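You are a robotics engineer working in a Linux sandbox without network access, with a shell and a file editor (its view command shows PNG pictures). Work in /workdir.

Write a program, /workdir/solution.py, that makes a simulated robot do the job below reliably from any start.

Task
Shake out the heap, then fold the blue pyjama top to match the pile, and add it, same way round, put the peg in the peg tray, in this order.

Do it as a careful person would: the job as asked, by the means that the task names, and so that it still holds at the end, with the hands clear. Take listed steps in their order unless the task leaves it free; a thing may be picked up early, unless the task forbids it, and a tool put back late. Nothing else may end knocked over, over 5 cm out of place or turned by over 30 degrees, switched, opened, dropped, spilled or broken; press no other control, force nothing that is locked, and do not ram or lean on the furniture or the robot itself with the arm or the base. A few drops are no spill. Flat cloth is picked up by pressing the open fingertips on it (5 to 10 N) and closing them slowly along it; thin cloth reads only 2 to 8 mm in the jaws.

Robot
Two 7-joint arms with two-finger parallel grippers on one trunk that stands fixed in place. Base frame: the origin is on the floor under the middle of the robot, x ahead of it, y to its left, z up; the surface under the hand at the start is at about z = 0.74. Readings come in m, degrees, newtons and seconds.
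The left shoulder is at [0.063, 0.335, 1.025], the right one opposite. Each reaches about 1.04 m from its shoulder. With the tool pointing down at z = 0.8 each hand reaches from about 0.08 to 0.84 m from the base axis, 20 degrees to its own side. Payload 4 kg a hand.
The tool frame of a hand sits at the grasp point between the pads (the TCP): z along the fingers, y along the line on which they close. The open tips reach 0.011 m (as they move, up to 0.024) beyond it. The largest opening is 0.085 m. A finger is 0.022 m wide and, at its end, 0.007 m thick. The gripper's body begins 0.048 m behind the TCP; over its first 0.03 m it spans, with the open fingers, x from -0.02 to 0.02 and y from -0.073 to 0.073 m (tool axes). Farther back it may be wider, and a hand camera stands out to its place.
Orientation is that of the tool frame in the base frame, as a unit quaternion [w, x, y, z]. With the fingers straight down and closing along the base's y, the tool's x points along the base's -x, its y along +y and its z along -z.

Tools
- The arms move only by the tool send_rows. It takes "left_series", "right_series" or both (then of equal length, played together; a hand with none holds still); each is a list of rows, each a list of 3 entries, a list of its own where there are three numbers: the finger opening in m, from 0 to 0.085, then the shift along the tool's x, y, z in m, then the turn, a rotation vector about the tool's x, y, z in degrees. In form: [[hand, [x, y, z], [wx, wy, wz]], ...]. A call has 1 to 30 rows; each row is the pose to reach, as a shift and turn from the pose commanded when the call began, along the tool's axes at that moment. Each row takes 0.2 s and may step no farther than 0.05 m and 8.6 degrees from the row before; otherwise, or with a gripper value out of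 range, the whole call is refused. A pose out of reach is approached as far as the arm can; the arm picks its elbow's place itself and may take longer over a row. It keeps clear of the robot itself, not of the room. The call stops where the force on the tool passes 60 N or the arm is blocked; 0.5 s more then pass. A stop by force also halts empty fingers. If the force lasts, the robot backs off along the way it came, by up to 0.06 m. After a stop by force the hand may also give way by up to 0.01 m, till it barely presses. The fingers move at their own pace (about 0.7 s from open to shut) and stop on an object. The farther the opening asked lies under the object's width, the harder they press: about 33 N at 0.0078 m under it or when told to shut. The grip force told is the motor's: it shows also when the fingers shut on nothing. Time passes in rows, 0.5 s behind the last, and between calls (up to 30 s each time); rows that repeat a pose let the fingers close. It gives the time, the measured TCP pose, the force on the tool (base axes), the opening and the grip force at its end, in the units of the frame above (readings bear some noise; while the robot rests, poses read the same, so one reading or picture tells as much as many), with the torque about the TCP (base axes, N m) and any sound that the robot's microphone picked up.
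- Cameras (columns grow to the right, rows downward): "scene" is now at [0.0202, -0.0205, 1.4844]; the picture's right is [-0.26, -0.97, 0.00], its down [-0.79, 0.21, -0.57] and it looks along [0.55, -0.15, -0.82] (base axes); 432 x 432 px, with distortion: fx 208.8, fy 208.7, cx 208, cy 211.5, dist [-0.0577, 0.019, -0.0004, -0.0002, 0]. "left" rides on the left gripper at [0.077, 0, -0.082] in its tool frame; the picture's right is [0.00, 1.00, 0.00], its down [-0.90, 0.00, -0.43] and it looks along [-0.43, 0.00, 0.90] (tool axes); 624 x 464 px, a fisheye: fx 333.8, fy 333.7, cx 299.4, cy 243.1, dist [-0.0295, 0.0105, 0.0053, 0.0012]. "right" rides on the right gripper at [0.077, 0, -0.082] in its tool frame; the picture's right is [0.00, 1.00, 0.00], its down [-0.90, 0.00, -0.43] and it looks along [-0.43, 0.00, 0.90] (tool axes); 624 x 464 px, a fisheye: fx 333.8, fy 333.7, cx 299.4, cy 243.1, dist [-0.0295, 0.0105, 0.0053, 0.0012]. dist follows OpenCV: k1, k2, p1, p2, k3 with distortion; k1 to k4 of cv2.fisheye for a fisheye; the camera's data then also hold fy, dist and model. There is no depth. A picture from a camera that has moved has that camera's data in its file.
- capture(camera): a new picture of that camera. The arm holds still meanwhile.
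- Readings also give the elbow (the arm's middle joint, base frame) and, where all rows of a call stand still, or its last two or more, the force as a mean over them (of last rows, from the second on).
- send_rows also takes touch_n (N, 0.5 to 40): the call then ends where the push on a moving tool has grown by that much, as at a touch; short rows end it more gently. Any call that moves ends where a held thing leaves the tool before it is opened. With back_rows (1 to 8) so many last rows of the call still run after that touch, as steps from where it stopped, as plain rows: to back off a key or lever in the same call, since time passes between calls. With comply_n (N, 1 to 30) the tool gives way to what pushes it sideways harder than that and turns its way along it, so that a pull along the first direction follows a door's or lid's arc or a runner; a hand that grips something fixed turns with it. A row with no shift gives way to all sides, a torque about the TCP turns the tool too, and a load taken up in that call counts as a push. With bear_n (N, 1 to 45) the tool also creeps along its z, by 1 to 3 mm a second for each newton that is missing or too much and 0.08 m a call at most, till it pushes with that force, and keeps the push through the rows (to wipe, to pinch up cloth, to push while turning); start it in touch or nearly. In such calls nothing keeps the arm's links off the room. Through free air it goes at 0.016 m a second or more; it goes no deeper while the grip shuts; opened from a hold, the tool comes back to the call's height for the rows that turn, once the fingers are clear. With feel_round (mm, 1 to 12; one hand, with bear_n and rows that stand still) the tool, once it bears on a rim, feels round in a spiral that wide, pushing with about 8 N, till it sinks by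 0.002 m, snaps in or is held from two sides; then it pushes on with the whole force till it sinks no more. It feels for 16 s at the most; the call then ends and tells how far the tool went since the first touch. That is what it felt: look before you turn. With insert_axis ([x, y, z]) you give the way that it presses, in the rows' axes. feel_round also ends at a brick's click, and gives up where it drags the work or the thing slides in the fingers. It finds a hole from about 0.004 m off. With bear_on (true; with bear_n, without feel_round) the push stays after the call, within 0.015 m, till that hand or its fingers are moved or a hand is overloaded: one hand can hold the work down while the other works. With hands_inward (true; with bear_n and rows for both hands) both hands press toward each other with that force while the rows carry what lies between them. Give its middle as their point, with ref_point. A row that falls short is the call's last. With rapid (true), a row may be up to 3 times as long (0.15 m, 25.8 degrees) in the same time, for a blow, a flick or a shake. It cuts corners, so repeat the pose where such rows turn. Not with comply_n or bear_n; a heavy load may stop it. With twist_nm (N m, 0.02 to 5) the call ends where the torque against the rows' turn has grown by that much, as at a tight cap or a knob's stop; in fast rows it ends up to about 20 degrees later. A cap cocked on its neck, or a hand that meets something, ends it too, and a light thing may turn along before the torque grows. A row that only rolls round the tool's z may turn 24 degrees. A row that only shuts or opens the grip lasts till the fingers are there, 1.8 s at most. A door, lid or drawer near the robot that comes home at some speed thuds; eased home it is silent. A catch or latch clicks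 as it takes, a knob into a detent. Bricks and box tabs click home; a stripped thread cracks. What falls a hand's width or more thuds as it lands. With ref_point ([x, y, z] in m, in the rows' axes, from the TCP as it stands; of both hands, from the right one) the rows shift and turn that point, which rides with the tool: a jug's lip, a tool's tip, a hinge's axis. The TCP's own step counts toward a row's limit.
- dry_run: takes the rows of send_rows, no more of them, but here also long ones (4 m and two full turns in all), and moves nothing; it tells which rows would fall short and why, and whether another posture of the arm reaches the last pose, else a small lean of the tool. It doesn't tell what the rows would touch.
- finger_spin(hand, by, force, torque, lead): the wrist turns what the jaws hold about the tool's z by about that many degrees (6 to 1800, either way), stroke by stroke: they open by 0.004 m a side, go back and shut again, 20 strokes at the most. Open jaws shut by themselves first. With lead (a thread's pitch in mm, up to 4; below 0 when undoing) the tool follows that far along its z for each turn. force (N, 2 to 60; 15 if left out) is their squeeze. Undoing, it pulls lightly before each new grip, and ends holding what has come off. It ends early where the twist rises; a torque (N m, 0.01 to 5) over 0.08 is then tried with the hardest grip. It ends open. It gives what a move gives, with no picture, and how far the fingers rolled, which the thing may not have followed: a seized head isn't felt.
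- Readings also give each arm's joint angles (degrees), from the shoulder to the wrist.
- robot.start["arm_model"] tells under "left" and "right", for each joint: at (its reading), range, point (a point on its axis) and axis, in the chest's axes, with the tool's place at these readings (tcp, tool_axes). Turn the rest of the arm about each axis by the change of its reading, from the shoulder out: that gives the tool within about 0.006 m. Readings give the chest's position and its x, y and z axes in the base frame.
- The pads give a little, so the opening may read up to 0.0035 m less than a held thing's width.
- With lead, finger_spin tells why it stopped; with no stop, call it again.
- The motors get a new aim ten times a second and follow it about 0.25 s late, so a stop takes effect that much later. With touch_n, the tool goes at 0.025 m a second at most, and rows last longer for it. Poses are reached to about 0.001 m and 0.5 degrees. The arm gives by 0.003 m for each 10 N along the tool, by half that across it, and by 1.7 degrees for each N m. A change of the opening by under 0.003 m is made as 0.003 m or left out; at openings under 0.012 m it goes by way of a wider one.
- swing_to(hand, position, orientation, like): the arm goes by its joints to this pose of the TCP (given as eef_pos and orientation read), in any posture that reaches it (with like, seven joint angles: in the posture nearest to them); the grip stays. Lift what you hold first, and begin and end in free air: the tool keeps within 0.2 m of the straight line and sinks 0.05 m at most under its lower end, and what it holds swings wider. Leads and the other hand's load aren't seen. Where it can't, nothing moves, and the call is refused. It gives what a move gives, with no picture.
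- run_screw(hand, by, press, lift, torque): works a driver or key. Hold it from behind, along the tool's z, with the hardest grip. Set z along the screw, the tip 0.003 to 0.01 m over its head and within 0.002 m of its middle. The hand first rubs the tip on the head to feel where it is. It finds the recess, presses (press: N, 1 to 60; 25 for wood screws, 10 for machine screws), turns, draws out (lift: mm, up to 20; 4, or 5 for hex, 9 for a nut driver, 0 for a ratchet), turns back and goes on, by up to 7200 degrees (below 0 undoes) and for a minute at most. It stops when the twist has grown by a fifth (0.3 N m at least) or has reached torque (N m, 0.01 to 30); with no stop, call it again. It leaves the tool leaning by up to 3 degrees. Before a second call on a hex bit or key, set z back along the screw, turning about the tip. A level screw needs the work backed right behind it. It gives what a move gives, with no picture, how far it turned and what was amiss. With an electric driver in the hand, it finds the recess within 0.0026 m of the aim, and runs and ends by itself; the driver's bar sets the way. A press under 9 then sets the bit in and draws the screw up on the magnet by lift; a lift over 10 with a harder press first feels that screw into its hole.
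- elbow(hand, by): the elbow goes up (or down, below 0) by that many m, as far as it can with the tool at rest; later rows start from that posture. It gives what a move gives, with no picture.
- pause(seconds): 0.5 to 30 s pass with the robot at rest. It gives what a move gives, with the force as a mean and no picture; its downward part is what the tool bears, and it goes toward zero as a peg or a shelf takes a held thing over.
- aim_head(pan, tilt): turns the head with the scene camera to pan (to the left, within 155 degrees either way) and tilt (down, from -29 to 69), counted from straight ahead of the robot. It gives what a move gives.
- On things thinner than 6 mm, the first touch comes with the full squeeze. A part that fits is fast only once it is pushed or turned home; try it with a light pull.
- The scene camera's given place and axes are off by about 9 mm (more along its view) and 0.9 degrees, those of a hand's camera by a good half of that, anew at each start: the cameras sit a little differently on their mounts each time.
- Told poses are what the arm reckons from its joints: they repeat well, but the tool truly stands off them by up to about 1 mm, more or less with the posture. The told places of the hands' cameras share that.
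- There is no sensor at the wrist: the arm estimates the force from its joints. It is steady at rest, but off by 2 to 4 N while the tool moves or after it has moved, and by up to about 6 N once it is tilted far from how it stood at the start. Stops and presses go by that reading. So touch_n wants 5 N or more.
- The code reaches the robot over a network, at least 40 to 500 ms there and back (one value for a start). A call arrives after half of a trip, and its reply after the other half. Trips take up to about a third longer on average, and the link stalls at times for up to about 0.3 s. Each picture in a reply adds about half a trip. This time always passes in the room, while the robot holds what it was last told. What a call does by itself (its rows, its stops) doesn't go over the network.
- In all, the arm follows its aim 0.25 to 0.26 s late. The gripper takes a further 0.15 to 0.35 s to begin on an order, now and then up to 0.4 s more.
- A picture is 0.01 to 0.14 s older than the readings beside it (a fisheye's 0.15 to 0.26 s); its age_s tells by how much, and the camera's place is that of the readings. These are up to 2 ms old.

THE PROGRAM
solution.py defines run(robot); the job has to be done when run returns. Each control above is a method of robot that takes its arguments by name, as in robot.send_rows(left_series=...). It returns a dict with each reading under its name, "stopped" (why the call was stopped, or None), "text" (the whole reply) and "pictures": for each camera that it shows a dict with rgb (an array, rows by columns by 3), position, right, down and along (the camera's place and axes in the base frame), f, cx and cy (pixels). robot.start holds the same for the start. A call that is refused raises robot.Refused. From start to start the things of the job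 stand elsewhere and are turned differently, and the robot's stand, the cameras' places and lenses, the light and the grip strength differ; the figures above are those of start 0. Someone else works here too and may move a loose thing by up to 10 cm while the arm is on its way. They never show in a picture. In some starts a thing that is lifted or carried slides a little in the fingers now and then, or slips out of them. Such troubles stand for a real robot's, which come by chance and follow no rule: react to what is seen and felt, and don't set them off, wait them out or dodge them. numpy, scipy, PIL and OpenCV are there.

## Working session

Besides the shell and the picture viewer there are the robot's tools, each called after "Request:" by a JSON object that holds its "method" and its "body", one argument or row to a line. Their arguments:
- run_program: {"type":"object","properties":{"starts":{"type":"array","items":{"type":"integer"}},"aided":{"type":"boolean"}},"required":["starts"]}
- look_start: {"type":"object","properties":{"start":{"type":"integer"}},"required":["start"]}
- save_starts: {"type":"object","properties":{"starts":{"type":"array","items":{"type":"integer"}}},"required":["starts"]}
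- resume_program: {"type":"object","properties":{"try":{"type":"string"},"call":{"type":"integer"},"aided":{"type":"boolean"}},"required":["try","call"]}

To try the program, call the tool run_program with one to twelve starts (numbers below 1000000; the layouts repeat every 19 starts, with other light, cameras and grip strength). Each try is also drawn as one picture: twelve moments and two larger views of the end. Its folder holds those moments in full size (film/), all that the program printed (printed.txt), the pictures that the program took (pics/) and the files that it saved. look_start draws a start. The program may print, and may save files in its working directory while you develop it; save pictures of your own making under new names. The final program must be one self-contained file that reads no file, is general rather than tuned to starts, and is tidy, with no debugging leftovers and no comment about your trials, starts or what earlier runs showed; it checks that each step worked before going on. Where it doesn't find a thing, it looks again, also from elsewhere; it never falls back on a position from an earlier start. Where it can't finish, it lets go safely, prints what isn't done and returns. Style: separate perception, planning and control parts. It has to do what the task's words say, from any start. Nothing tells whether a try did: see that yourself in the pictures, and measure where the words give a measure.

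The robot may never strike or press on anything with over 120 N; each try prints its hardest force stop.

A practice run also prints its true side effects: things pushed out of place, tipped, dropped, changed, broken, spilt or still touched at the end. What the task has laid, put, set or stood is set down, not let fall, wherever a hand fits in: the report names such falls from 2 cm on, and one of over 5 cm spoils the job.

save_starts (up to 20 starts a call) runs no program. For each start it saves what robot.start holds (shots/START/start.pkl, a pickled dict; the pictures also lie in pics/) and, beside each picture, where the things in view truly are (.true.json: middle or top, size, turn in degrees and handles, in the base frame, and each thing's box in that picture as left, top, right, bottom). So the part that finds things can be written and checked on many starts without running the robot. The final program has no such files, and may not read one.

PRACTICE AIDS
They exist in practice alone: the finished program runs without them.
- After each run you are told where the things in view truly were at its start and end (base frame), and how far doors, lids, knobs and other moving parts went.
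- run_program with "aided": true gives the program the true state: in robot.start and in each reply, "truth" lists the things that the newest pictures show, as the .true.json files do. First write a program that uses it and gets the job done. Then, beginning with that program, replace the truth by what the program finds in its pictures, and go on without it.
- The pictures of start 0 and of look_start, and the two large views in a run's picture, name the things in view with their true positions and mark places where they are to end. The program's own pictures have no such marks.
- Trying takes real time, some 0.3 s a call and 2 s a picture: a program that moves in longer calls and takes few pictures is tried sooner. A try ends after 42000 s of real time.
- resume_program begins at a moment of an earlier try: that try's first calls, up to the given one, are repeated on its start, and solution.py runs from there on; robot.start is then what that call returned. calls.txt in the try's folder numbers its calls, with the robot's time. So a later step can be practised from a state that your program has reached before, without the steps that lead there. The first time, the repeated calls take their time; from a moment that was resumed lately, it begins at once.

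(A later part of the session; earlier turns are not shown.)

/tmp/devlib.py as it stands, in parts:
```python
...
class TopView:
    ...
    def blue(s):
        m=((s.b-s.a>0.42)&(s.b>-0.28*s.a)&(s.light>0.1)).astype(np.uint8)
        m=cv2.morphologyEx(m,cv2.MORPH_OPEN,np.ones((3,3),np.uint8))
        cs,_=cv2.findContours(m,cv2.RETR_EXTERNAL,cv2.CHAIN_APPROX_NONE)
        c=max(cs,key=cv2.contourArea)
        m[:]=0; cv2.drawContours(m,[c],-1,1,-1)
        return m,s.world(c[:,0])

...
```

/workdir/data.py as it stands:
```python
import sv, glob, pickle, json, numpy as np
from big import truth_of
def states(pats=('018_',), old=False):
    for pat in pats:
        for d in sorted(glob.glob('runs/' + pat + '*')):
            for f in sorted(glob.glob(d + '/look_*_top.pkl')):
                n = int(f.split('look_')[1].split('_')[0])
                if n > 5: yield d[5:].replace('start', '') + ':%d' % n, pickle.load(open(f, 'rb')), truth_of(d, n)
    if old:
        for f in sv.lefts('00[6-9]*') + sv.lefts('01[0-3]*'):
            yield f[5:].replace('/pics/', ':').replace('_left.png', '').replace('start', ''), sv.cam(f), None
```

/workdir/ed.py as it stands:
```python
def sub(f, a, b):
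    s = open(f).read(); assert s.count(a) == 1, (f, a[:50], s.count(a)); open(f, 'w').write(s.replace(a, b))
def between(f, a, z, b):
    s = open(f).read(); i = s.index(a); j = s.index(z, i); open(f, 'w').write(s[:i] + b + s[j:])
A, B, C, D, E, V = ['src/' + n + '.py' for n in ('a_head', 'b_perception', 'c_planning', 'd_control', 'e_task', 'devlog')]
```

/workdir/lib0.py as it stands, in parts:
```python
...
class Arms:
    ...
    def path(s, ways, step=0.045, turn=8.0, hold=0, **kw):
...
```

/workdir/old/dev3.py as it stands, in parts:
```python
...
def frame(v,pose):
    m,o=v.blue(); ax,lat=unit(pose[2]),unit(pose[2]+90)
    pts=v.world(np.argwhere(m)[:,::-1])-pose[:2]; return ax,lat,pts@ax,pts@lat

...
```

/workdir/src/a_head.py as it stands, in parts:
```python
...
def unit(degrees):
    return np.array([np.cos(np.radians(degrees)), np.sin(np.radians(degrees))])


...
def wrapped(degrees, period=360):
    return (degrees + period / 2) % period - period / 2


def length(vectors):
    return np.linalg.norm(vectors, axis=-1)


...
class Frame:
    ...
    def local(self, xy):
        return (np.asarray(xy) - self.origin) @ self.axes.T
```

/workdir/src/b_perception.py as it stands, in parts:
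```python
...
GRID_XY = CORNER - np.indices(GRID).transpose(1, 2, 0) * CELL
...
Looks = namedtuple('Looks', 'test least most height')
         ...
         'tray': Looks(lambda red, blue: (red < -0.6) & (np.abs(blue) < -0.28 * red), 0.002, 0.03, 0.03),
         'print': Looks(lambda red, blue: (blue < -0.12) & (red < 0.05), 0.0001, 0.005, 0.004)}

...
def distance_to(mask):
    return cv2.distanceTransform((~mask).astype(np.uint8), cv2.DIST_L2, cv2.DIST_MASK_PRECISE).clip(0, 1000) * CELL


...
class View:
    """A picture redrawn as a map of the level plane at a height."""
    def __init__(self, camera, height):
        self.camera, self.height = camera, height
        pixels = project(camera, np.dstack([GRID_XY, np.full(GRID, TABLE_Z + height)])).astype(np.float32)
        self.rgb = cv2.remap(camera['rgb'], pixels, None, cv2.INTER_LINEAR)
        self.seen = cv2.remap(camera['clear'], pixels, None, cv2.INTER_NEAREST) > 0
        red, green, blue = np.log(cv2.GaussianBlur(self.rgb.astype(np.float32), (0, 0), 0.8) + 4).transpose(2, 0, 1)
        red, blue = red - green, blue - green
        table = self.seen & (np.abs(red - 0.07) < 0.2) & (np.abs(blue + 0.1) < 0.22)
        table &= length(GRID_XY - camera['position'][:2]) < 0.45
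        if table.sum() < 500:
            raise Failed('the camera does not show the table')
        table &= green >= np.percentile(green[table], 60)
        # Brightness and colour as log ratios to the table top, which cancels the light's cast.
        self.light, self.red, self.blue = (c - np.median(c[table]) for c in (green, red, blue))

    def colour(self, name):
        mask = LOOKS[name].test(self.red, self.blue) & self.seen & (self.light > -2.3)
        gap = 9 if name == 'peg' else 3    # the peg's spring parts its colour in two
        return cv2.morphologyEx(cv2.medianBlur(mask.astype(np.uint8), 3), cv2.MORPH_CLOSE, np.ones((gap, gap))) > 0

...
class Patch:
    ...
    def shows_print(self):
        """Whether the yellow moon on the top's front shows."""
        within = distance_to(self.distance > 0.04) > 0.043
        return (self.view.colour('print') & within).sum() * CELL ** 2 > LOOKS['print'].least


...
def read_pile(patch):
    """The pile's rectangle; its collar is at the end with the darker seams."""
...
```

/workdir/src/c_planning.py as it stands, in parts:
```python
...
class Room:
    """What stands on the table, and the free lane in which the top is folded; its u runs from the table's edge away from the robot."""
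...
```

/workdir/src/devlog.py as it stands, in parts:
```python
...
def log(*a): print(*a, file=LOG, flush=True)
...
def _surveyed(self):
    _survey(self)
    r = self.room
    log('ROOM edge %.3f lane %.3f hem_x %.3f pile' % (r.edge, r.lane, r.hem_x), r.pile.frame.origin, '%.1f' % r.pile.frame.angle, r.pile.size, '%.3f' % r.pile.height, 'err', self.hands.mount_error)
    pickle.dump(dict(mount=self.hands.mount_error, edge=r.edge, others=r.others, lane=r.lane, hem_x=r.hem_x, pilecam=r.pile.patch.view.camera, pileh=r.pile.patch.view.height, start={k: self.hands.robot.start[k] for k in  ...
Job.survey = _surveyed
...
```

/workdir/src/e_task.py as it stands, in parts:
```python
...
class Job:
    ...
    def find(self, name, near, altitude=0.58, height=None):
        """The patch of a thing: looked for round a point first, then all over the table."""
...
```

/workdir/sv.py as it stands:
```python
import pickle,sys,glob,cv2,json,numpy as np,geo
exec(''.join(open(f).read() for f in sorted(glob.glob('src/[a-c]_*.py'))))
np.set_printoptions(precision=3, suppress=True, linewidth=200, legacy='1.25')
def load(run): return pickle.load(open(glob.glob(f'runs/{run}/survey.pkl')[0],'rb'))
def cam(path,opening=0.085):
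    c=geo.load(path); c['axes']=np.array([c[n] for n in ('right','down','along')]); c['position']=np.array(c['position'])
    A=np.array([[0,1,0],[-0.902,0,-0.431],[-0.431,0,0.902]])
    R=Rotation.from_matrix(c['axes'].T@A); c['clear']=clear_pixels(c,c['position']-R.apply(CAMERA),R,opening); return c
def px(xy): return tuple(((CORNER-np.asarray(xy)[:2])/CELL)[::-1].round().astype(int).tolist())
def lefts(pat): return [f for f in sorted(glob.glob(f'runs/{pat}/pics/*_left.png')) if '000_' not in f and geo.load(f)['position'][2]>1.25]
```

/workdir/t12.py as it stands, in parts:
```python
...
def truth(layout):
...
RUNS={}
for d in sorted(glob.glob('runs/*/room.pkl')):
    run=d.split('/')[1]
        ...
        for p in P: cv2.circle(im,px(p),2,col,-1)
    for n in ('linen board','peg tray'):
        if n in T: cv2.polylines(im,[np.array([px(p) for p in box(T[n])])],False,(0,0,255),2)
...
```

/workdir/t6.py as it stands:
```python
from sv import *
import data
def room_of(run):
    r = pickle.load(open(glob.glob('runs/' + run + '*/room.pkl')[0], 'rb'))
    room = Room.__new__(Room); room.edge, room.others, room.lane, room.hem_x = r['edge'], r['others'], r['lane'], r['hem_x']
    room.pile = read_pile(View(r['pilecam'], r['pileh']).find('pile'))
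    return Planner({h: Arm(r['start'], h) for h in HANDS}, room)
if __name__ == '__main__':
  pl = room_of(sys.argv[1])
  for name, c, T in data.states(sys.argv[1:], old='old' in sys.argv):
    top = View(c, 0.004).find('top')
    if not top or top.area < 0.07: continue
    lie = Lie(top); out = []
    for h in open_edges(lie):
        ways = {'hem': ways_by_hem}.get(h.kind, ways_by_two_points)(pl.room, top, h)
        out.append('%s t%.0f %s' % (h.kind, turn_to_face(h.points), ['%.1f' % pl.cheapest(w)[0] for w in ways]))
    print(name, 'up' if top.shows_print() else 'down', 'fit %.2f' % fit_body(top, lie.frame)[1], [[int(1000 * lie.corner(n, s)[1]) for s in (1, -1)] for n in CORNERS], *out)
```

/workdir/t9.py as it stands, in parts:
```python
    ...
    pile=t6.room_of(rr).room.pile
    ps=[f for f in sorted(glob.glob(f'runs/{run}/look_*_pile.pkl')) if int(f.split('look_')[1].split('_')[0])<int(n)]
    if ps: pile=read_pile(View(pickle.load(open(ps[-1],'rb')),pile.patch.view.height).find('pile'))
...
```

View /workdir/view/a.png

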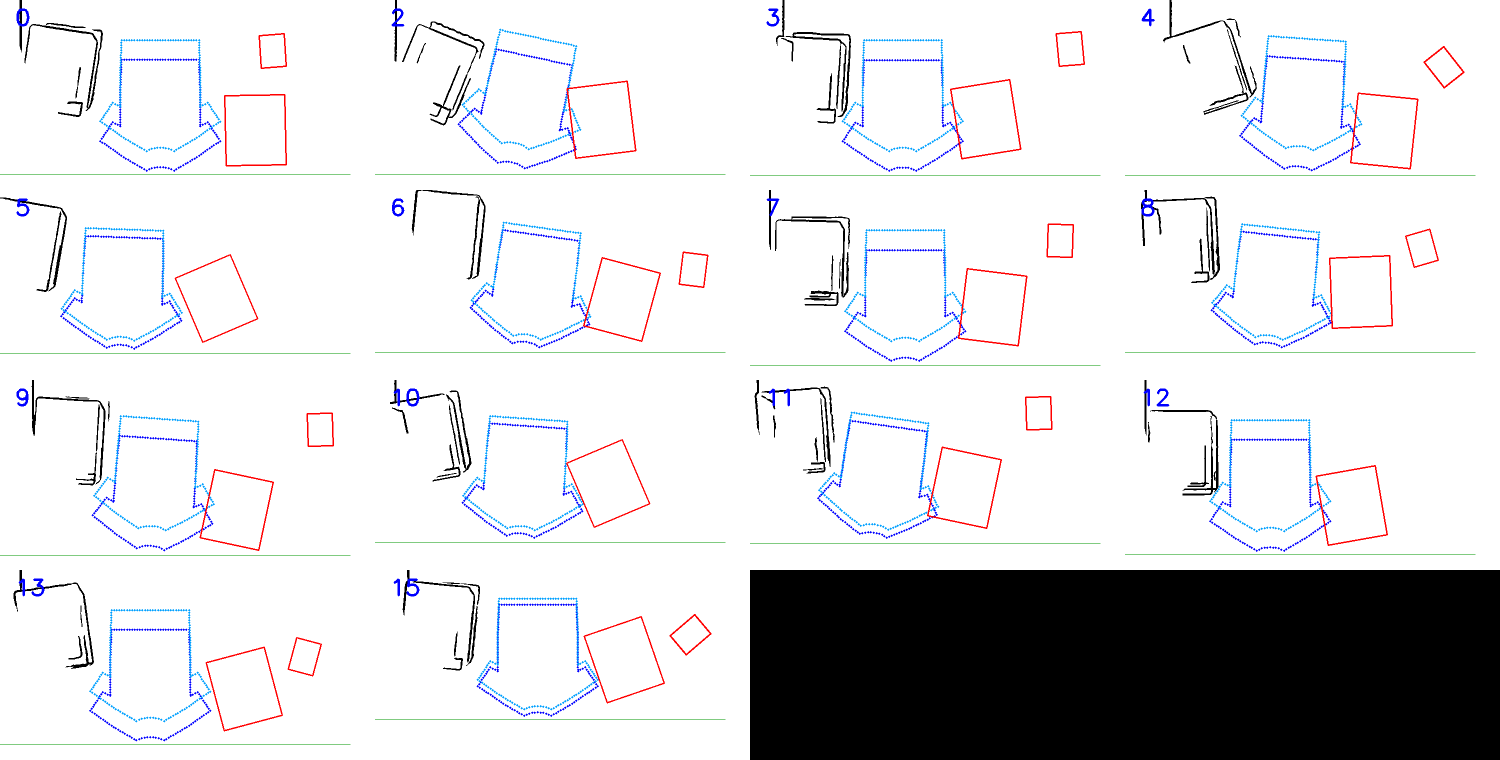

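```bash
cd /workdir && cat > t16.py <<'EOF'
"""pile readings against the truth"""
from sv import *
import t12,os
ims=[]
for d in sorted(glob.glob('runs/02[5-9]*')+glob.glob('runs/0[3-9]*')):
    if not os.path.exists(d+'/room.pkl'): continue
    r=pickle.load(open(d+'/room.pkl','rb')); T=t12.truth(int(d.split('start')[1])%19)
    for f in sorted(glob.glob(d+'/look_*_pile.pkl'))[1:]:
        v=View(pickle.load(open(f,'rb')),r['pileh']); p=read_pile(v.find('pile'))
        b=T['linen board']; ring=(p.patch.distance>0.014)&(p.patch.distance<0.022); core=p.patch.distance<-0.02
        print(f[5:],p.size,'off',((p.frame.origin-b['centre'][:2])*1000).round(),'%.1f'%wrapped(p.frame.angle-b['yaw'],90),'h %.3f'%p.height,
          'pile',np.median(v.rgb[core],0),np.percentile(v.red[core]/-v.blue[core],[50,98]).round(2),'board',np.median(v.rgb[ring],0),np.percentile(v.red[ring]/-v.blue[ring],[5,50]).round(2))
        if len(sys.argv)>1 and any(a in f for a in sys.argv[1:]):
            im=v.rgb.copy()
            for q in p.patch.outline[::2]: im[px(q)[::-1]]=(255,0,0)
            c=px(p.frame.origin); ims.append(cv2.resize(im[c[1]-100:c[1]+100,c[0]-100:c[0]+100,::-1],None,fx=2.5,fy=2.5))
print(b, [t for n,t in T.items() if 'pile' in n or 'folded' in n])
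if ims: cv2.imwrite('view/a.png',np.hstack(ims))
EOF
python3 t16.py start44
```

```text
025_start24/look_02_pile.pkl [0.223 0.184] off [ 0. -3.] 3.0 h 0.050 pile [214. 191. 104.] [0.13 0.17] board [184. 155. 113.] [0.53 0.68]
025_start24/look_18_pile.pkl [0.224 0.185] off [ 1. -3.] 2.6 h 0.050 pile [217. 193. 105.] [0.13 0.17] board [188. 159. 115.] [0.52 0.68]
025_start30/look_02_pile.pkl [0.226 0.187] off [-2. -3.] 1.8 h 0.050 pile [215. 181. 100.] [0.13 0.17] board [188. 149. 111.] [0.55 0.73]
025_start30/look_17_pile.pkl [0.226 0.187] off [-3. -3.] 1.4 h 0.050 pile [227. 191. 106.] [0.13 0.17] board [199. 157. 117.] [0.53 0.74]
025_start34/look_02_pile.pkl [0.223 0.184] off [-1. -2.] 1.9 h 0.052 pile [219. 194. 114.] [0.1  0.14] board [180. 149. 117.] [0.59 0.72]
025_start34/look_15_pile.pkl [0.222 0.184] off [-1. -2.] 1.4 h 0.052 pile [224. 199. 117.] [0.1  0.14] board [185. 153. 120.] [0.6  0.72]
025_start42/look_02_pile.pkl [0.223 0.185] off [-0. -4.] 3.2 h 0.048 pile [235. 217. 137.] [0.11 0.15] board [202. 173. 143.] [0.59 0.74]
025_start42/look_17_pile.pkl [0.223 0.186] off [-5.  8.] -1.0 h 0.048 pile [241. 222. 140.] [0.11 0.15] board [203. 176. 146.] [0.6  0.74]
027_start38/look_02_pile.pkl [0.225 0.185] off [ 3. -5.] 2.8 h 0.048 pile [255. 231. 132.] [-0.1   0.14] board [234. 182. 136.] [-0.16  0.65]
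027_start38/look_14_pile.pkl [0.222 0.185] off [ 2. -3.] 1.4 h 0.048 pile [254. 226. 129.] [-0.05  0.14] board [229. 178. 132.] [0.02 0.66]
027_start40/look_02_pile.pkl [0.225 0.185] off [-1. -3.] 2.1 h 0.049 pile [234. 204. 122.] [0.08 0.14] board [199. 160. 126.] [0.57 0.71]
027_start41/look_02_pile.pkl [0.222 0.185] off [-1. -2.] 2.3 h 0.051 pile [227. 210. 127.] [0.05 0.13] board [196. 164. 128.] [0.49 0.65]
027_start41/look_13_pile.pkl [0.222 0.184] off [-1. -2.] 2.3 h 0.051 pile [227. 210. 127.] [0.06 0.13] board [196. 165. 128.] [0.48 0.65]
027_start44/look_02_pile.pkl [0.227 0.188] off [-5. -1.] 1.0 h 0.055 pile [234. 197. 111.] [0.11 0.15] board [197. 157. 117.] [0.42 0.68]
027_start44/look_21_pile.pkl [0.227 0.188] off [-5. -2.] 1.0 h 0.055 pile [242. 204. 115.] [0.12 0.16] board [204. 162. 121.] [0.2 0.7]
027_start44/look_34_pile.pkl [0.248 0.199] off [-10.   6.] -3.1 h 0.055 pile [254. 229. 130.] [-0.    0.17] board [235. 189. 145.] [-2.54  0.67]
027_start45/look_02_pile.pkl [0.223 0.185] off [-1. -3.] 2.4 h 0.049 pile [249. 228. 141.] [0.11 0.14] board [209. 180. 147.] [0.54 0.72]
027_start45/look_14_pile.pkl [0.223 0.184] off [-0. -3.] 2.4 h 0.049 pile [231. 211. 131.] [0.11 0.14] board [194. 166. 136.] [0.56 0.72]
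027_start46/look_02_pile.pkl [0.226 0.188] off [-1. -2.] 0.9 h 0.046 pile [225. 197. 111.] [0.12 0.14] board [189. 155. 116.] [0.54 0.68]
027_start46/look_13_pile.pkl [0.226 0.188] off [-2. -3.] 1.5 h 0.046 pile [215. 188. 105.] [0.12 0.14] board [181. 148. 110.] [0.53 0.67]
027_start47/look_02_pile.pkl [0.224 0.187] off [ 0. -1.] 1.4 h 0.046 pile [233. 233. 149.] [0.07 0.16] board [204. 186. 150.] [0.53 0.7 ]
027_start48/look_02_pile.pkl [0.225 0.186] off [ 1. -1.] 2.2 h 0.048 pile [219. 197. 114.] [0.12 0.14] board [180. 152. 116.] [0.57 0.69]
027_start48/look_14_pile.pkl [0.225 0.186] off [ 1. -2.] 2.6 h 0.048 pile [232. 208. 121.] [0.12 0.14] board [188. 159. 122.] [0.57 0.7 ]
027_start50/look_02_pile.pkl [0.224 0.186] off [-1. -2.] 1.4 h 0.051 pile [218. 187. 109.] [0.13 0.18] board [168. 137. 106.] [0.59 0.71]
027_start50/look_14_pile.pkl [0.225 0.185] off [-0. -3.] 2.6 h 0.051 pile [223. 192. 112.] [0.13 0.18] board [172. 140. 109.] [0.59 0.71]
027_start51/look_02_pile.pkl [0.223 0.185] off [-0. -0.] 1.1 h 0.053 pile [210. 197. 124.] [0.08 0.17] board [147. 128. 102.] [0.46 0.7 ]
027_start51/look_15_pile.pkl [0.224 0.184] off [ 1. -2.] 2.1 h 0.053 pile [243. 227. 144.] [0.08 0.17] board [170.5 148.  119. ] [0.46 0.7 ]
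{'name': 'linen board', 'centre': [0.415, -0.276, 0.744], 'size': [0.24, 0.28, 0.008], 'yaw': -75.0, 'tilt': 0, 'foot_top_z': [0.74, 0.748], 'box': [40, 0, 263, 237]} [{'name': 'folded yellow pyjama top', 'centre': [0.418, -0.278, 0.779], 'size': [0.189, 0.229, 0.021], 'yaw': -74.0, 'tilt': 0, 'foot_top_z': [0.769, 0.79], 'box': [54, 30, 226, 221]}, {'name': 'folded green pyjama top', 'centre': [0.417, -0.27, 0.758], 'size': [0.189, 0.229, 0.021], 'yaw': -77.0, 'tilt': 0, 'foot_top_z': [0.746, 0.77], 'box': [75, 29, 230, 196]}]
```

View /workdir/view/a.png

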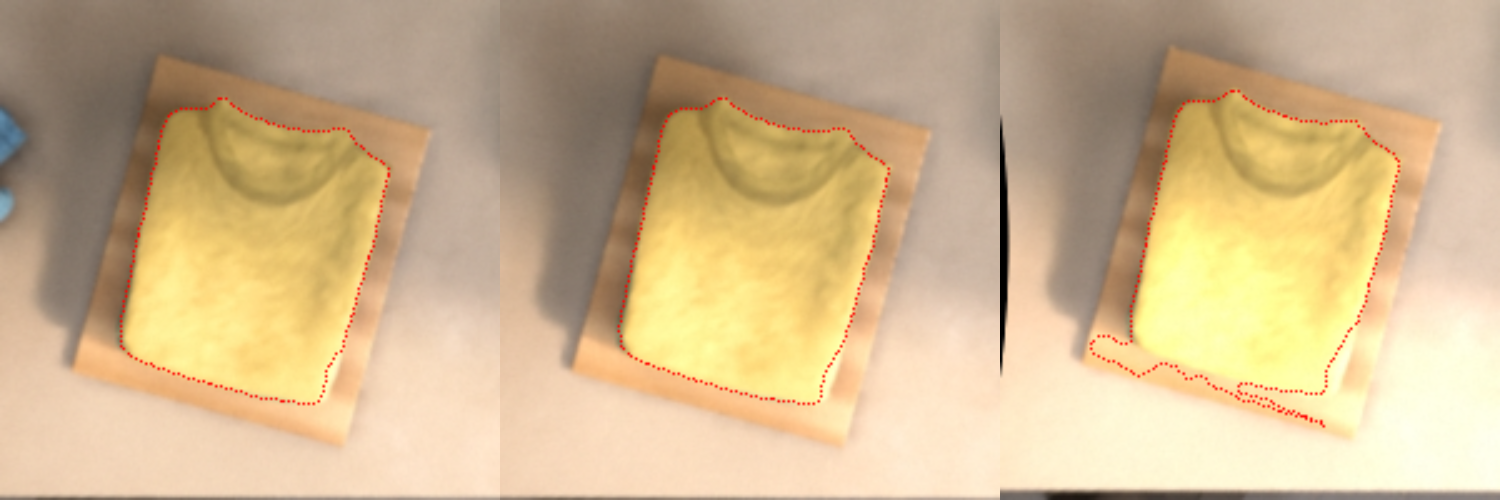

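```bash
cd /workdir && python3 - <<'EOF'
from ed import *
sub(B, "        table &= length(GRID_XY - camera['position'][:2]) < 0.45\n", "        table &= (length(GRID_XY - camera['position'][:2]) < 0.45) & (self.rgb.max(2) < 250)\n")
EOF
cat > /tmp/g.py <<'EOF'
import sys; sys.path.insert(0,'/workdir')
from sv import *
import t12,os
for d in sorted(glob.glob('runs/01[6-9]*')+glob.glob('runs/02[5-9]*')):
    for f in sorted(glob.glob(d+'/look_*_pile.pkl'))[1:]:
        v=View(pickle.load(open(f,'rb')),0.04); p=read_pile(v.find('pile'))
        m=(np.abs(p.frame.local(GRID_XY))-[0.113,0.093]).max(-1)
        ring=(m>0.008)&(m<0.015); core=m<-0.025
        print(f[5:],p.size,'pile',np.percentile(v.blue[core],[2,50,98]).round(2),'board',np.percentile(v.blue[ring],[2,50,98]).round(2),'clip',(v.rgb[core]>250).mean(0).round(2),(v.rgb[ring]>250).mean(0).round(2))
EOF
python3 /tmp/g.py
```

```text
018_start0/look_02_pile.pkl [0.222 0.184] pile [-0.49 -0.43 -0.38] board [-0.27 -0.16 -0.08] clip [0. 0. 0.] [0. 0. 0.]
019_start1/look_02_pile.pkl [0.222 0.184] pile [-0.51 -0.43 -0.4 ] board [-0.27 -0.18 -0.05] clip [0. 0. 0.] [0. 0. 0.]
019_start1/look_15_pile.pkl [0.223 0.183] pile [-0.5  -0.42 -0.4 ] board [-0.26 -0.17 -0.05] clip [0.57 0.   0.  ] [0.04 0.   0.  ]
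019_start4/look_02_pile.pkl [0.223 0.184] pile [-0.49 -0.42 -0.38] board [-0.24 -0.16 -0.07] clip [0.02 0.   0.  ] [0. 0. 0.]
019_start5/look_02_pile.pkl [0.224 0.185] pile [-0.52 -0.45 -0.38] board [-0.28 -0.18 -0.09] clip [0.14 0.   0.  ] [0.03 0.   0.  ]
025_start24/look_02_pile.pkl [0.223 0.185] pile [-0.51 -0.45 -0.39] board [-0.27 -0.18 -0.08] clip [0. 0. 0.] [0. 0. 0.]
025_start24/look_18_pile.pkl [0.224 0.186] pile [-0.51 -0.45 -0.39] board [-0.27 -0.18 -0.1 ] clip [0. 0. 0.] [0. 0. 0.]
025_start30/look_02_pile.pkl [0.226 0.187] pile [-0.49 -0.44 -0.4 ] board [-0.25 -0.19 -0.1 ] clip [0. 0. 0.] [0.01 0.   0.  ]
025_start30/look_17_pile.pkl [0.226 0.187] pile [-0.49 -0.44 -0.4 ] board [-0.25 -0.19 -0.1 ] clip [0.01 0.   0.  ] [0.05 0.   0.  ]
025_start34/look_02_pile.pkl [0.224 0.185] pile [-0.49 -0.43 -0.4 ] board [-0.27 -0.17 -0.1 ] clip [0. 0. 0.] [0. 0. 0.]
025_start34/look_15_pile.pkl [0.224 0.185] pile [-0.49 -0.43 -0.39] board [-0.27 -0.17 -0.1 ] clip [0. 0. 0.] [0. 0. 0.]
025_start42/look_02_pile.pkl [0.222 0.185] pile [-0.49 -0.41 -0.39] board [-0.25 -0.16 -0.08] clip [0. 0. 0.] [0. 0. 0.]
025_start42/look_17_pile.pkl [0.222 0.184] pile [-0.49 -0.41 -0.39] board [-0.25 -0.16 -0.06] clip [0.07 0.   0.  ] [0.01 0.   0.  ]
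027_start38/look_02_pile.pkl [0.222 0.184] pile [-0.49 -0.41 -0.35] board [-0.27 -0.16 -0.07] clip [0.74 0.   0.  ] [0.3 0.  0. ]
027_start38/look_14_pile.pkl [0.222 0.184] pile [-0.49 -0.4  -0.35] board [-0.27 -0.16 -0.07] clip [0.72 0.   0.  ] [0.17 0.   0.  ]
027_start40/look_02_pile.pkl [0.224 0.186] pile [-0.49 -0.42 -0.37] board [-0.25 -0.16 -0.1 ] clip [0. 0. 0.] [0. 0. 0.]
027_start41/look_02_pile.pkl [0.223 0.186] pile [-0.48 -0.4  -0.35] board [-0.25 -0.16 -0.08] clip [0. 0. 0.] [0. 0. 0.]
027_start41/look_13_pile.pkl [0.223 0.185] pile [-0.48 -0.4  -0.35] board [-0.25 -0.16 -0.09] clip [0. 0. 0.] [0. 0. 0.]
027_start44/look_02_pile.pkl [0.229 0.19 ] pile [-0.49 -0.43 -0.33] board [-0.27 -0.21 -0.13] clip [0.36 0.   0.  ] [0.12 0.   0.  ]
027_start44/look_21_pile.pkl [0.23 0.19] pile [-0.5  -0.43 -0.33] board [-0.27 -0.21 -0.13] clip [0.42 0.01 0.  ] [0.23 0.   0.  ]
027_start44/look_34_pile.pkl [0.253 0.203] pile [-0.49 -0.43 -0.25] board [-0.28 -0.19 -0.04] clip [0.72 0.39 0.  ] [0.35 0.02 0.  ]
027_start45/look_02_pile.pkl [0.222 0.184] pile [-0.5  -0.43 -0.39] board [-0.26 -0.16 -0.07] clip [0.45 0.   0.  ] [0.03 0.   0.  ]
027_start45/look_14_pile.pkl [0.222 0.184] pile [-0.5  -0.43 -0.39] board [-0.26 -0.16 -0.06] clip [0. 0. 0.] [0. 0. 0.]
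027_start46/look_02_pile.pkl [0.224 0.186] pile [-0.51 -0.45 -0.42] board [-0.26 -0.18 -0.11] clip [0. 0. 0.] [0. 0. 0.]
027_start46/look_13_pile.pkl [0.224 0.186] pile [-0.51 -0.45 -0.42] board [-0.26 -0.18 -0.11] clip [0. 0. 0.] [0. 0. 0.]
027_start47/look_02_pile.pkl [0.223 0.184] pile [-0.5  -0.39 -0.35] board [-0.26 -0.16 -0.03] clip [0. 0. 0.] [0. 0. 0.]
027_start48/look_02_pile.pkl [0.224 0.185] pile [-0.49 -0.44 -0.41] board [-0.27 -0.18 -0.11] clip [0. 0. 0.] [0. 0. 0.]
027_start48/look_14_pile.pkl [0.224 0.185] pile [-0.49 -0.44 -0.41] board [-0.27 -0.18 -0.11] clip [0. 0. 0.] [0. 0. 0.]
027_start50/look_02_pile.pkl [0.224 0.186] pile [-0.52 -0.46 -0.42] board [-0.26 -0.19 -0.11] clip [0. 0. 0.] [0. 0. 0.]
027_start50/look_14_pile.pkl [0.226 0.185] pile [-0.52 -0.45 -0.42] board [-0.25 -0.18 -0.06] clip [0. 0. 0.] [0. 0. 0.]
027_start51/look_02_pile.pkl [0.225 0.186] pile [-0.52 -0.41 -0.33] board [-0.24 -0.18 -0.09] clip [0. 0. 0.] [0. 0. 0.]
027_start51/look_15_pile.pkl [0.225 0.185] pile [-0.51 -0.4  -0.33] board [-0.24 -0.17 -0.06] clip [0.18 0.01 0.  ] [0.02 0.   0.  ]
```

```bash
cd /workdir && cat > /tmp/g.py <<'EOF'
import sys; sys.path.insert(0,'/workdir')
from sv import *
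import data
for name,c,T in data.states(['027','025']):
    top=View(c,0.004).find('top'); v=top.view
    within = distance_to(top.distance > 0.04) > 0.043
    m=v.colour('print')&within
    clip=(v.rgb[...,0]>=250)&within
    if m.sum()>5 or clip.sum()>5: print(name,m.sum(),(m&top.mask).sum(),np.median(v.rgb[m],0),'red %.2f blue %.2f'%(np.median(v.red[m]),np.median(v.blue[m])),'clipped',clip.sum(),'blueclip %.2f'%(v.rgb[top.mask][:,2]>=250).mean())
EOF
python3 /tmp/g.py 2>/dev/null
```

```text
027_38:8 307 307 [254. 254. 182.] red -0.08 blue -0.23 clipped 274 blueclip 0.00
027_38:15 436 436 [255. 254. 168.] red -0.14 blue -0.24 clipped 586 blueclip 0.01
027_40:7 220 220 [233. 234. 178.] red -0.05 blue -0.24 clipped 0 blueclip 0.00
027_40:10 370 370 [240. 243. 184.] red -0.06 blue -0.24 clipped 0 blueclip 0.00
027_40:12 361 361 [216. 205. 142.] red 0.01 blue -0.34 clipped 0 blueclip 0.00
027_40:14 394 394 [225.  215.  145.5] red 0.01 blue -0.35 clipped 0 blueclip 0.00
027_41:7 337 0 [245. 236. 157.] red -0.01 blue -0.33 clipped 132 blueclip 0.00
027_41:14 511 511 [240. 244. 181.] red -0.07 blue -0.20 clipped 0 blueclip 0.00
027_44:11 374 374 [236. 240. 173.] red -0.07 blue -0.24 clipped 0 blueclip 0.00
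027_44:22 273 273 [254. 253. 176.] red -0.10 blue -0.22 clipped 569 blueclip 0.01
027_44:23 206 206 [255. 254. 179.] red -0.11 blue -0.21 clipped 522 blueclip 0.03
027_44:27 303 303 [251. 243. 165.] red -0.03 blue -0.29 clipped 215 blueclip 0.00
027_44:28 426 426 [211. 197. 127.] red 0.01 blue -0.35 clipped 0 blueclip 0.00
027_44:35 503 503 [255. 251. 176.] red -0.10 blue -0.22 clipped 571 blueclip 0.00
027_45:8 307 307 [212. 210. 143.] red -0.01 blue -0.30 clipped 0 blueclip 0.00
027_45:15 590 590 [228.  220.  151.5] red -0.01 blue -0.32 clipped 0 blueclip 0.00
027_46:7 223 0 [235. 223. 147.] red -0.02 blue -0.31 clipped 0 blueclip 0.00
027_46:14 632 632 [250. 232. 145.] red -0.01 blue -0.36 clipped 361 blueclip 0.00
027_47:9 13 13 [130. 125.  88.] red -0.04 blue -0.21 clipped 0 blueclip 0.00
027_47:10 299 0 [218. 207. 136.] red 0.00 blue -0.33 clipped 0 blueclip 0.00
027_47:15 244 244 [215. 204. 134.] red 0.01 blue -0.33 clipped 21 blueclip 0.00
027_47:18 12 12 [226.5 225.5 169. ] red -0.06 blue -0.16 clipped 0 blueclip 0.00
027_48:8 367 367 [236. 222. 141.] red 0.01 blue -0.37 clipped 105 blueclip 0.00
027_48:15 647 642 [239. 225. 144.] red 0.01 blue -0.35 clipped 49 blueclip 0.00
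027_50:8 315 315 [177. 190. 143.] red -0.07 blue -0.23 clipped 0 blueclip 0.00
027_50:15 560 560 [254. 253. 191.] red -0.08 blue -0.20 clipped 527 blueclip 0.00
027_50:16 560 560 [255. 254. 191.] red -0.08 blue -0.19 clipped 601 blueclip 0.01
027_50:17 404 404 [254. 254. 195.] red -0.09 blue -0.17 clipped 499 blueclip 0.01
027_50:19 238 238 [153. 155. 102.] red -0.03 blue -0.33 clipped 0 blueclip 0.00
027_50:21 171 171 [173. 183. 135.] red -0.06 blue -0.23 clipped 0 blueclip 0.00
027_51:8 302 302 [246.  235.  161.5] red -0.03 blue -0.25 clipped 127 blueclip 0.00
027_51:9 77 77 [254. 255. 192.] red -0.07 blue -0.18 clipped 282 blueclip 0.02
027_51:16 519 519 [236. 245. 192.] red -0.07 blue -0.18 clipped 0 blueclip 0.07
025_24:9 367 367 [240. 213. 135.] red -0.02 blue -0.28 clipped 0 blueclip 0.00
025_24:10 319 319 [235. 211. 137.] red -0.03 blue -0.27 clipped 0 blueclip 0.00
025_24:11 369 369 [241. 214. 135.] red -0.02 blue -0.28 clipped 37 blueclip 0.00
025_24:19 541 541 [248. 229. 139.] red 0.01 blue -0.35 clipped 253 blueclip 0.00
025_30:10 375 375 [254. 245. 166.] red -0.06 blue -0.28 clipped 323 blueclip 0.00
025_30:18 615 615 [232. 201. 119.] red 0.02 blue -0.39 clipped 1 blueclip 0.00
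025_34:8 363 363 [241. 233. 160.] red -0.02 blue -0.30 clipped 0 blueclip 0.00
025_34:9 363 363 [232. 216. 139.] red 0.02 blue -0.36 clipped 0 blueclip 0.00
025_34:16 562 562 [254. 238. 157.] red -0.02 blue -0.32 clipped 423 blueclip 0.00
025_42:10 398 398 [230. 221. 148.] red 0.03 blue -0.36 clipped 0 blueclip 0.00
025_42:18 552 552 [245. 239. 171.] red -0.01 blue -0.29 clipped 8 blueclip 0.00
```

```bash
cd /workdir && cat > /tmp/g.py <<'EOF'
import sys; sys.path.insert(0,'/workdir')
from sv import *
import data
out=[]
for name,c,T in data.states(['027','025','019','018']):
    top=View(c,0.004).find('top'); v=top.view
    d = distance_to(top.distance > 0.04)
    m=v.colour('print')&(d>0.043)
    new=cv2.medianBlur(((v.blue<-0.07)&(v.blue+v.red<-0.14)&v.seen&(v.light>-2.3)).astype(np.uint8),3)>0
    n=new&(d>0.052)
    free=((d>0.052)&~top.mask).sum()
    if m.sum() or n.sum() or top.area>0.125: out.append('%s %d>%d%s'%(name,m.sum(),n.sum(),' free%d/%d'%(free,((d>0.043)&~top.mask).sum()) if top.area>0.125 else ''))
print(' | '.join(out))
EOF
python3 /tmp/g.py 2>/dev/null
```

```text
027_38:8 307>348 | 027_38:10 0>0 free20/125 | 027_38:15 436>521 | 027_40:7 220>250 | 027_40:10 370>419 | 027_40:12 361>388 | 027_40:14 394>428 | 027_41:7 337>330 | 027_41:9 0>0 free24/80 | 027_41:14 511>578 | 027_44:11 374>421 free0/29 | 027_44:13 0>0 free40/109 | 027_44:16 0>0 free18/78 | 027_44:17 0>0 free19/71 | 027_44:22 273>356 | 027_44:23 206>290 | 027_44:27 303>380 | 027_44:28 426>457 free24/91 | 027_44:30 0>0 free0/32 | 027_44:35 503>573 | 027_45:8 307>333 | 027_45:10 0>0 free61/173 | 027_45:15 590>632 | 027_46:7 223>196 | 027_46:8 0>0 free16/76 | 027_46:9 0>0 free2/39 | 027_46:14 632>678 | 027_47:9 13>16 | 027_47:10 299>320 | 027_47:15 244>270 | 027_47:18 12>24 | 027_48:8 367>398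 | 027_48:10 0>0 free0/52 | 027_48:15 647>678 | 027_50:8 315>359 | 027_50:10 0>0 free38/115 | 027_50:15 560>617 | 027_50:16 560>620 | 027_50:17 404>526 | 027_50:19 238>282 | 027_50:21 171>214 | 027_50:23 0>0 free48/164 | 027_51:8 302>352 | 027_51:9 77>113 | 027_51:11 0>0 free0/42 | 027_51:16 519>598 | 025_24:9 367>417 free0/60 | 025_24:10 319>358 free11/112 | 025_24:11 369>407 free2/73 | 025_24:12 0>0 free0/55 | 025_24:13 0>0 free27/138 | 025_24:14 0>0 free34/145 | 025_24:19 541>607 | 025_30:10 375>421 | 025_30:12 0>0 free14/108 | 025_30:13 0>0 free10/100 | 025_30:18 615>646 | 025_34:8 363>396 | 025_34:9 363>406 free50/161 | 025_34:11 0>0 free0/59 | 025_34:16 562>606 | 025_42:10 398>434 free0/13 | 025_42:12 0>0 free23/109 | 025_42:13 0>0 free34/133 | 025_42:18 552>594 | 019_1:8 300>326 | 019_1:9 0>0 free22/79 | 019_1:10 0>0 free9/69 | 019_1:11 0>0 free5/77 | 019_1:16 548>579 | 019_4:7 373>410 | 019_5:8 0>0 free60/154 | 019_5:9 0>0 free15/94 | 018_0:9 341>377 | 018_0:10 200>161 | 018_0:11 83>49 | 018_0:12 235>260 | 018_0:13 170>142 | 018_0:14 326>340 | 018_0:15 27>35 | 018_0:16 369>409 | 018_0:18 240>274 | 018_0:19 301>330
```

```bash
cd /workdir && python3 - <<'EOF'
from ed import *
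sub(B, "'print': Looks(lambda red, blue: (blue < -0.12) & (red < 0.05), 0.0001, 0.005, 0.004)}", "'print': Looks(lambda red, blue: (blue < -0.07) & (blue + red < -0.14) & (red < 0.06), 0.00016, 0.005, 0.004)}")
sub(B, "within = distance_to(self.distance > 0.04) > 0.043", "within = distance_to(self.distance > 0.04) > 0.052")
sub(B, "        gap = 9 if name == 'peg'", "        if name == 'pile':                 # where the red is burnt out, the wooden board looks pale yellow too\n            mask &= (self.rgb[..., 0] < 247) | (self.blue < -0.28)\n        gap = 9 if name == 'peg'")
EOF
cat > /tmp/g.py <<'EOF'
import sys; sys.path.insert(0,'/workdir')
from sv import *
import t12,os
for d in sorted(glob.glob('runs/02[5-9]*')):
    for f in sorted(glob.glob(d+'/look_*_pile.pkl'))[2:]:
        c=pickle.load(open(f,'rb')); out=[]; p0=None
        for g in (0.85,1,1.1,1.2):
            p=read_pile(View({**c,'rgb':(c['rgb']*float(g)).clip(0,255).astype(np.uint8)},0.04).find('pile')); 
            out.append((p.size,p.frame.origin,p.frame.angle))
        print(f[5:],' | '.join('%s %s %.0f'%(s,((o-out[1][1])*1000).round(),wrapped(a-out[1][2])) for s,o,a in out[1:]))
EOF
python3 /tmp/g.py
```

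```text
025_start24/look_18_pile.pkl [0.224 0.186] [0. 0.] 0 | [0.223 0.185] [ 1. -0.] 0 | [0.221 0.186] [1. 1.] -0
025_start30/look_17_pile.pkl [0.226 0.187] [0. 0.] 0 | [0.225 0.187] [ 0. -0.] 0 | [0.224 0.187] [ 1. -0.] 0
025_start34/look_15_pile.pkl [0.224 0.185] [0. 0.] 0 | [0.224 0.185] [-0.  0.] -0 | [0.223 0.185] [0. 0.] -0
025_start42/look_17_pile.pkl [0.222 0.184] [0. 0.] 0 | [0.222 0.184] [-0. -0.] 0 | [0.22  0.185] [ 1. -1.] 0
027_start38/look_14_pile.pkl [0.22  0.184] [0. 0.] 0 | [0.22  0.184] [1. 0.] -0 | [0.213 0.185] [ 5. -1.] 1
027_start41/look_13_pile.pkl [0.223 0.185] [0. 0.] 0 | [0.223 0.185] [-0.  0.] -0 | [0.223 0.186] [ 0. -0.] 0
027_start44/look_21_pile.pkl [0.23 0.19] [0. 0.] 0 | [0.228 0.19 ] [ 1. -0.] -0 | [0.227 0.19 ] [ 2. -2.] 1
027_start44/look_34_pile.pkl [0.227 0.19 ] [0. 0.] 0 | [0.223 0.19 ] [ 2. -1.] 1 | [0.22  0.189] [ 4. -1.] 1
027_start45/look_14_pile.pkl [0.222 0.184] [0. 0.] 0 | [0.222 0.184] [-0.  0.] -0 | [0.221 0.184] [ 1. -0.] -0
027_start46/look_13_pile.pkl [0.224 0.186] [0. 0.] 0 | [0.224 0.186] [ 0. -0.] 0 | [0.224 0.186] [-0.  0.] -0
027_start48/look_14_pile.pkl [0.224 0.185] [0. 0.] 0 | [0.225 0.185] [ 0. -0.] 0 | [0.223 0.185] [1. 0.] 0
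027_start50/look_14_pile.pkl [0.226 0.185] [0. 0.] 0 | [0.226 0.185] [ 0. -0.] 0 | [0.225 0.186] [-1.  1.] -1
027_start51/look_15_pile.pkl [0.223 0.185] [0. 0.] 0 | [0.217 0.184] [3. 1.] 0 | [0.211 0.184] [5. 1.] -0
```

```bash
cd /workdir && python3 - <<'EOF'
from ed import *
sub('t6.py', "room = Room.__new__(Room); room.edge, room.others, room.lane, room.hem_x = r['edge'], r['others'], r['lane'], r['hem_x']\n    room.pile = read_pile(View(r['pilecam'], r['pileh']).find('pile'))",
 "room = Room(r['edge'], r['others'] < 0.001, read_pile(View(r['pilecam'], r['pileh']).find('pile'))); room.edge = r['edge']")
sub(V, "log('ROOM edge %.3f lane %.3f hem_x %.3f pile' % (r.edge, r.lane, r.hem_x),", "edge = r.lane.origin[0] - 0.1 * abs(unit(r.lane.angle)[1])\n    log('ROOM edge %.3f lane %.2f %d pile' % (edge, r.lane.origin[1], r.lane.angle),")
sub(V, "edge=r.edge, others=r.others, lane=r.lane, hem_x=r.hem_x,", "edge=edge, others=r.others,")
EOF
python3 t9.py 027; cat t13.py | head -40
```

```text
027_start38:15 [0.217 0.188] turn 1 fill 0.89 bulge [0.007 0.001] neck depth 0.055 w 0.012 dark 0.049 edges [ 5 -4  0 -4] True
027_start41:14 [0.225 0.185] turn -4 fill 0.89 bulge [0.004 0.004] neck depth 0.061 w 0.002 dark 0.046 edges [-3 -2 -2  0] True
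027_start44:22 [0.23  0.216] turn -0 fill 0.89 bulge [0.006 0.005] neck depth 0.059 w 0.004 dark 0.043 edges [ -2 -14  -2  12] False
027_start44:35 [0.217 0.194] turn -5 fill 0.88 bulge [0.004 0.008] neck depth 0.051 w -0.004 dark 0.049 edges [-14  -3 -16   6] True
027_start45:15 [0.232 0.2  ] turn 0 fill 0.89 bulge [0.006 0.002] neck depth 0.059 w 0.010 dark 0.055 edges [ 10 -16  17  -2] True
027_start46:14 [0.225 0.198] turn 2 fill 0.89 bulge [0.007 0.001] neck depth 0.049 w -0.004 dark 0.048 edges [10 -8  9 -1] True
027_start48:15 [0.223 0.201] turn -2 fill 0.85 bulge [0.005 0.012] neck depth 0.045 w -0.010 dark 0.043 edges [14 -4 11 10] True
027_start50:15 [0.229 0.204] turn -6 fill 0.88 bulge [0.002 0.009] neck depth 0.061 w 0.008 dark 0.043 edges [ 10 -20  17   0] True
027_start50:16 [0.231 0.229] turn -4 fill 0.84 bulge [0.006 0.014] neck depth 0.069 w 0.006 dark 0.041 edges [ -5 -13   2  29] False
027_start51:16 [0.216 0.171] turn -1 fill 0.90 bulge [0.005 0.006] neck depth 0.045 w 0.002 dark 0.061 edges [14  7  6 -8] True
"""fold statistics: flat state, strip widths, final widths"""
from sv import *
import t6,re,os
from big import truth_of
for a in sys.argv[1:]:
  for d in sorted(glob.glob('runs/'+a+'*')):
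    run=os.path.basename(d); ev=[]; last=None; best=0
    for l in open(d+'/log.txt'):
        m=re.match(r'LOOK (\d+) top',l)
        if m:
            last=int(m.group(1))
            if ev and ev[-1][0]: ev[-1].append(last)
        if l.startswith('=== fold'): ev.append([True,last])
        if l.startswith('FAILED') and 'swing' not in l and ev: ev[-1][0]=False
    pile=t6.room_of(run if os.path.exists(d+'/room.pkl') else '019_start1').room.pile
    get=lambda n,h=0.004: View(pickle.load(open(f'{d}/look_{n:02d}_top.pkl','rb')),h).find('top')
    for _,*ns in ev:
        top=get(ns[0]); body,fit=fit_body(top,Lie(top).frame); t=truth_of(d,ns[0])
        s=f'{run}:{ns[0]} open {t and t["lies_open"]} area {top.area:.3f} slv %s'%np.round(1000*top.span(body,0,0.32)).astype(int)
        if len(ns)>2:
            body=fit_body(get(ns[1]),body,1)[0]; st=get(ns[2])
            s+=' strip '+' '.join(str(np.round(1000*st.span(body,0,u)).astype(int)) for u in (0.04,0.22,0.36))
        if len(ns)>4:
            p=get(ns[4],pile.height+0.008); f,size=p.rectangle(pile.frame.angle)
            s+=' pile '+' '.join(str(np.round(1000*p.span(pile.frame,0,u)).astype(int)) for u in (-0.07,0,0.07))+' L%.3f'%size[0]
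        print(s)
```

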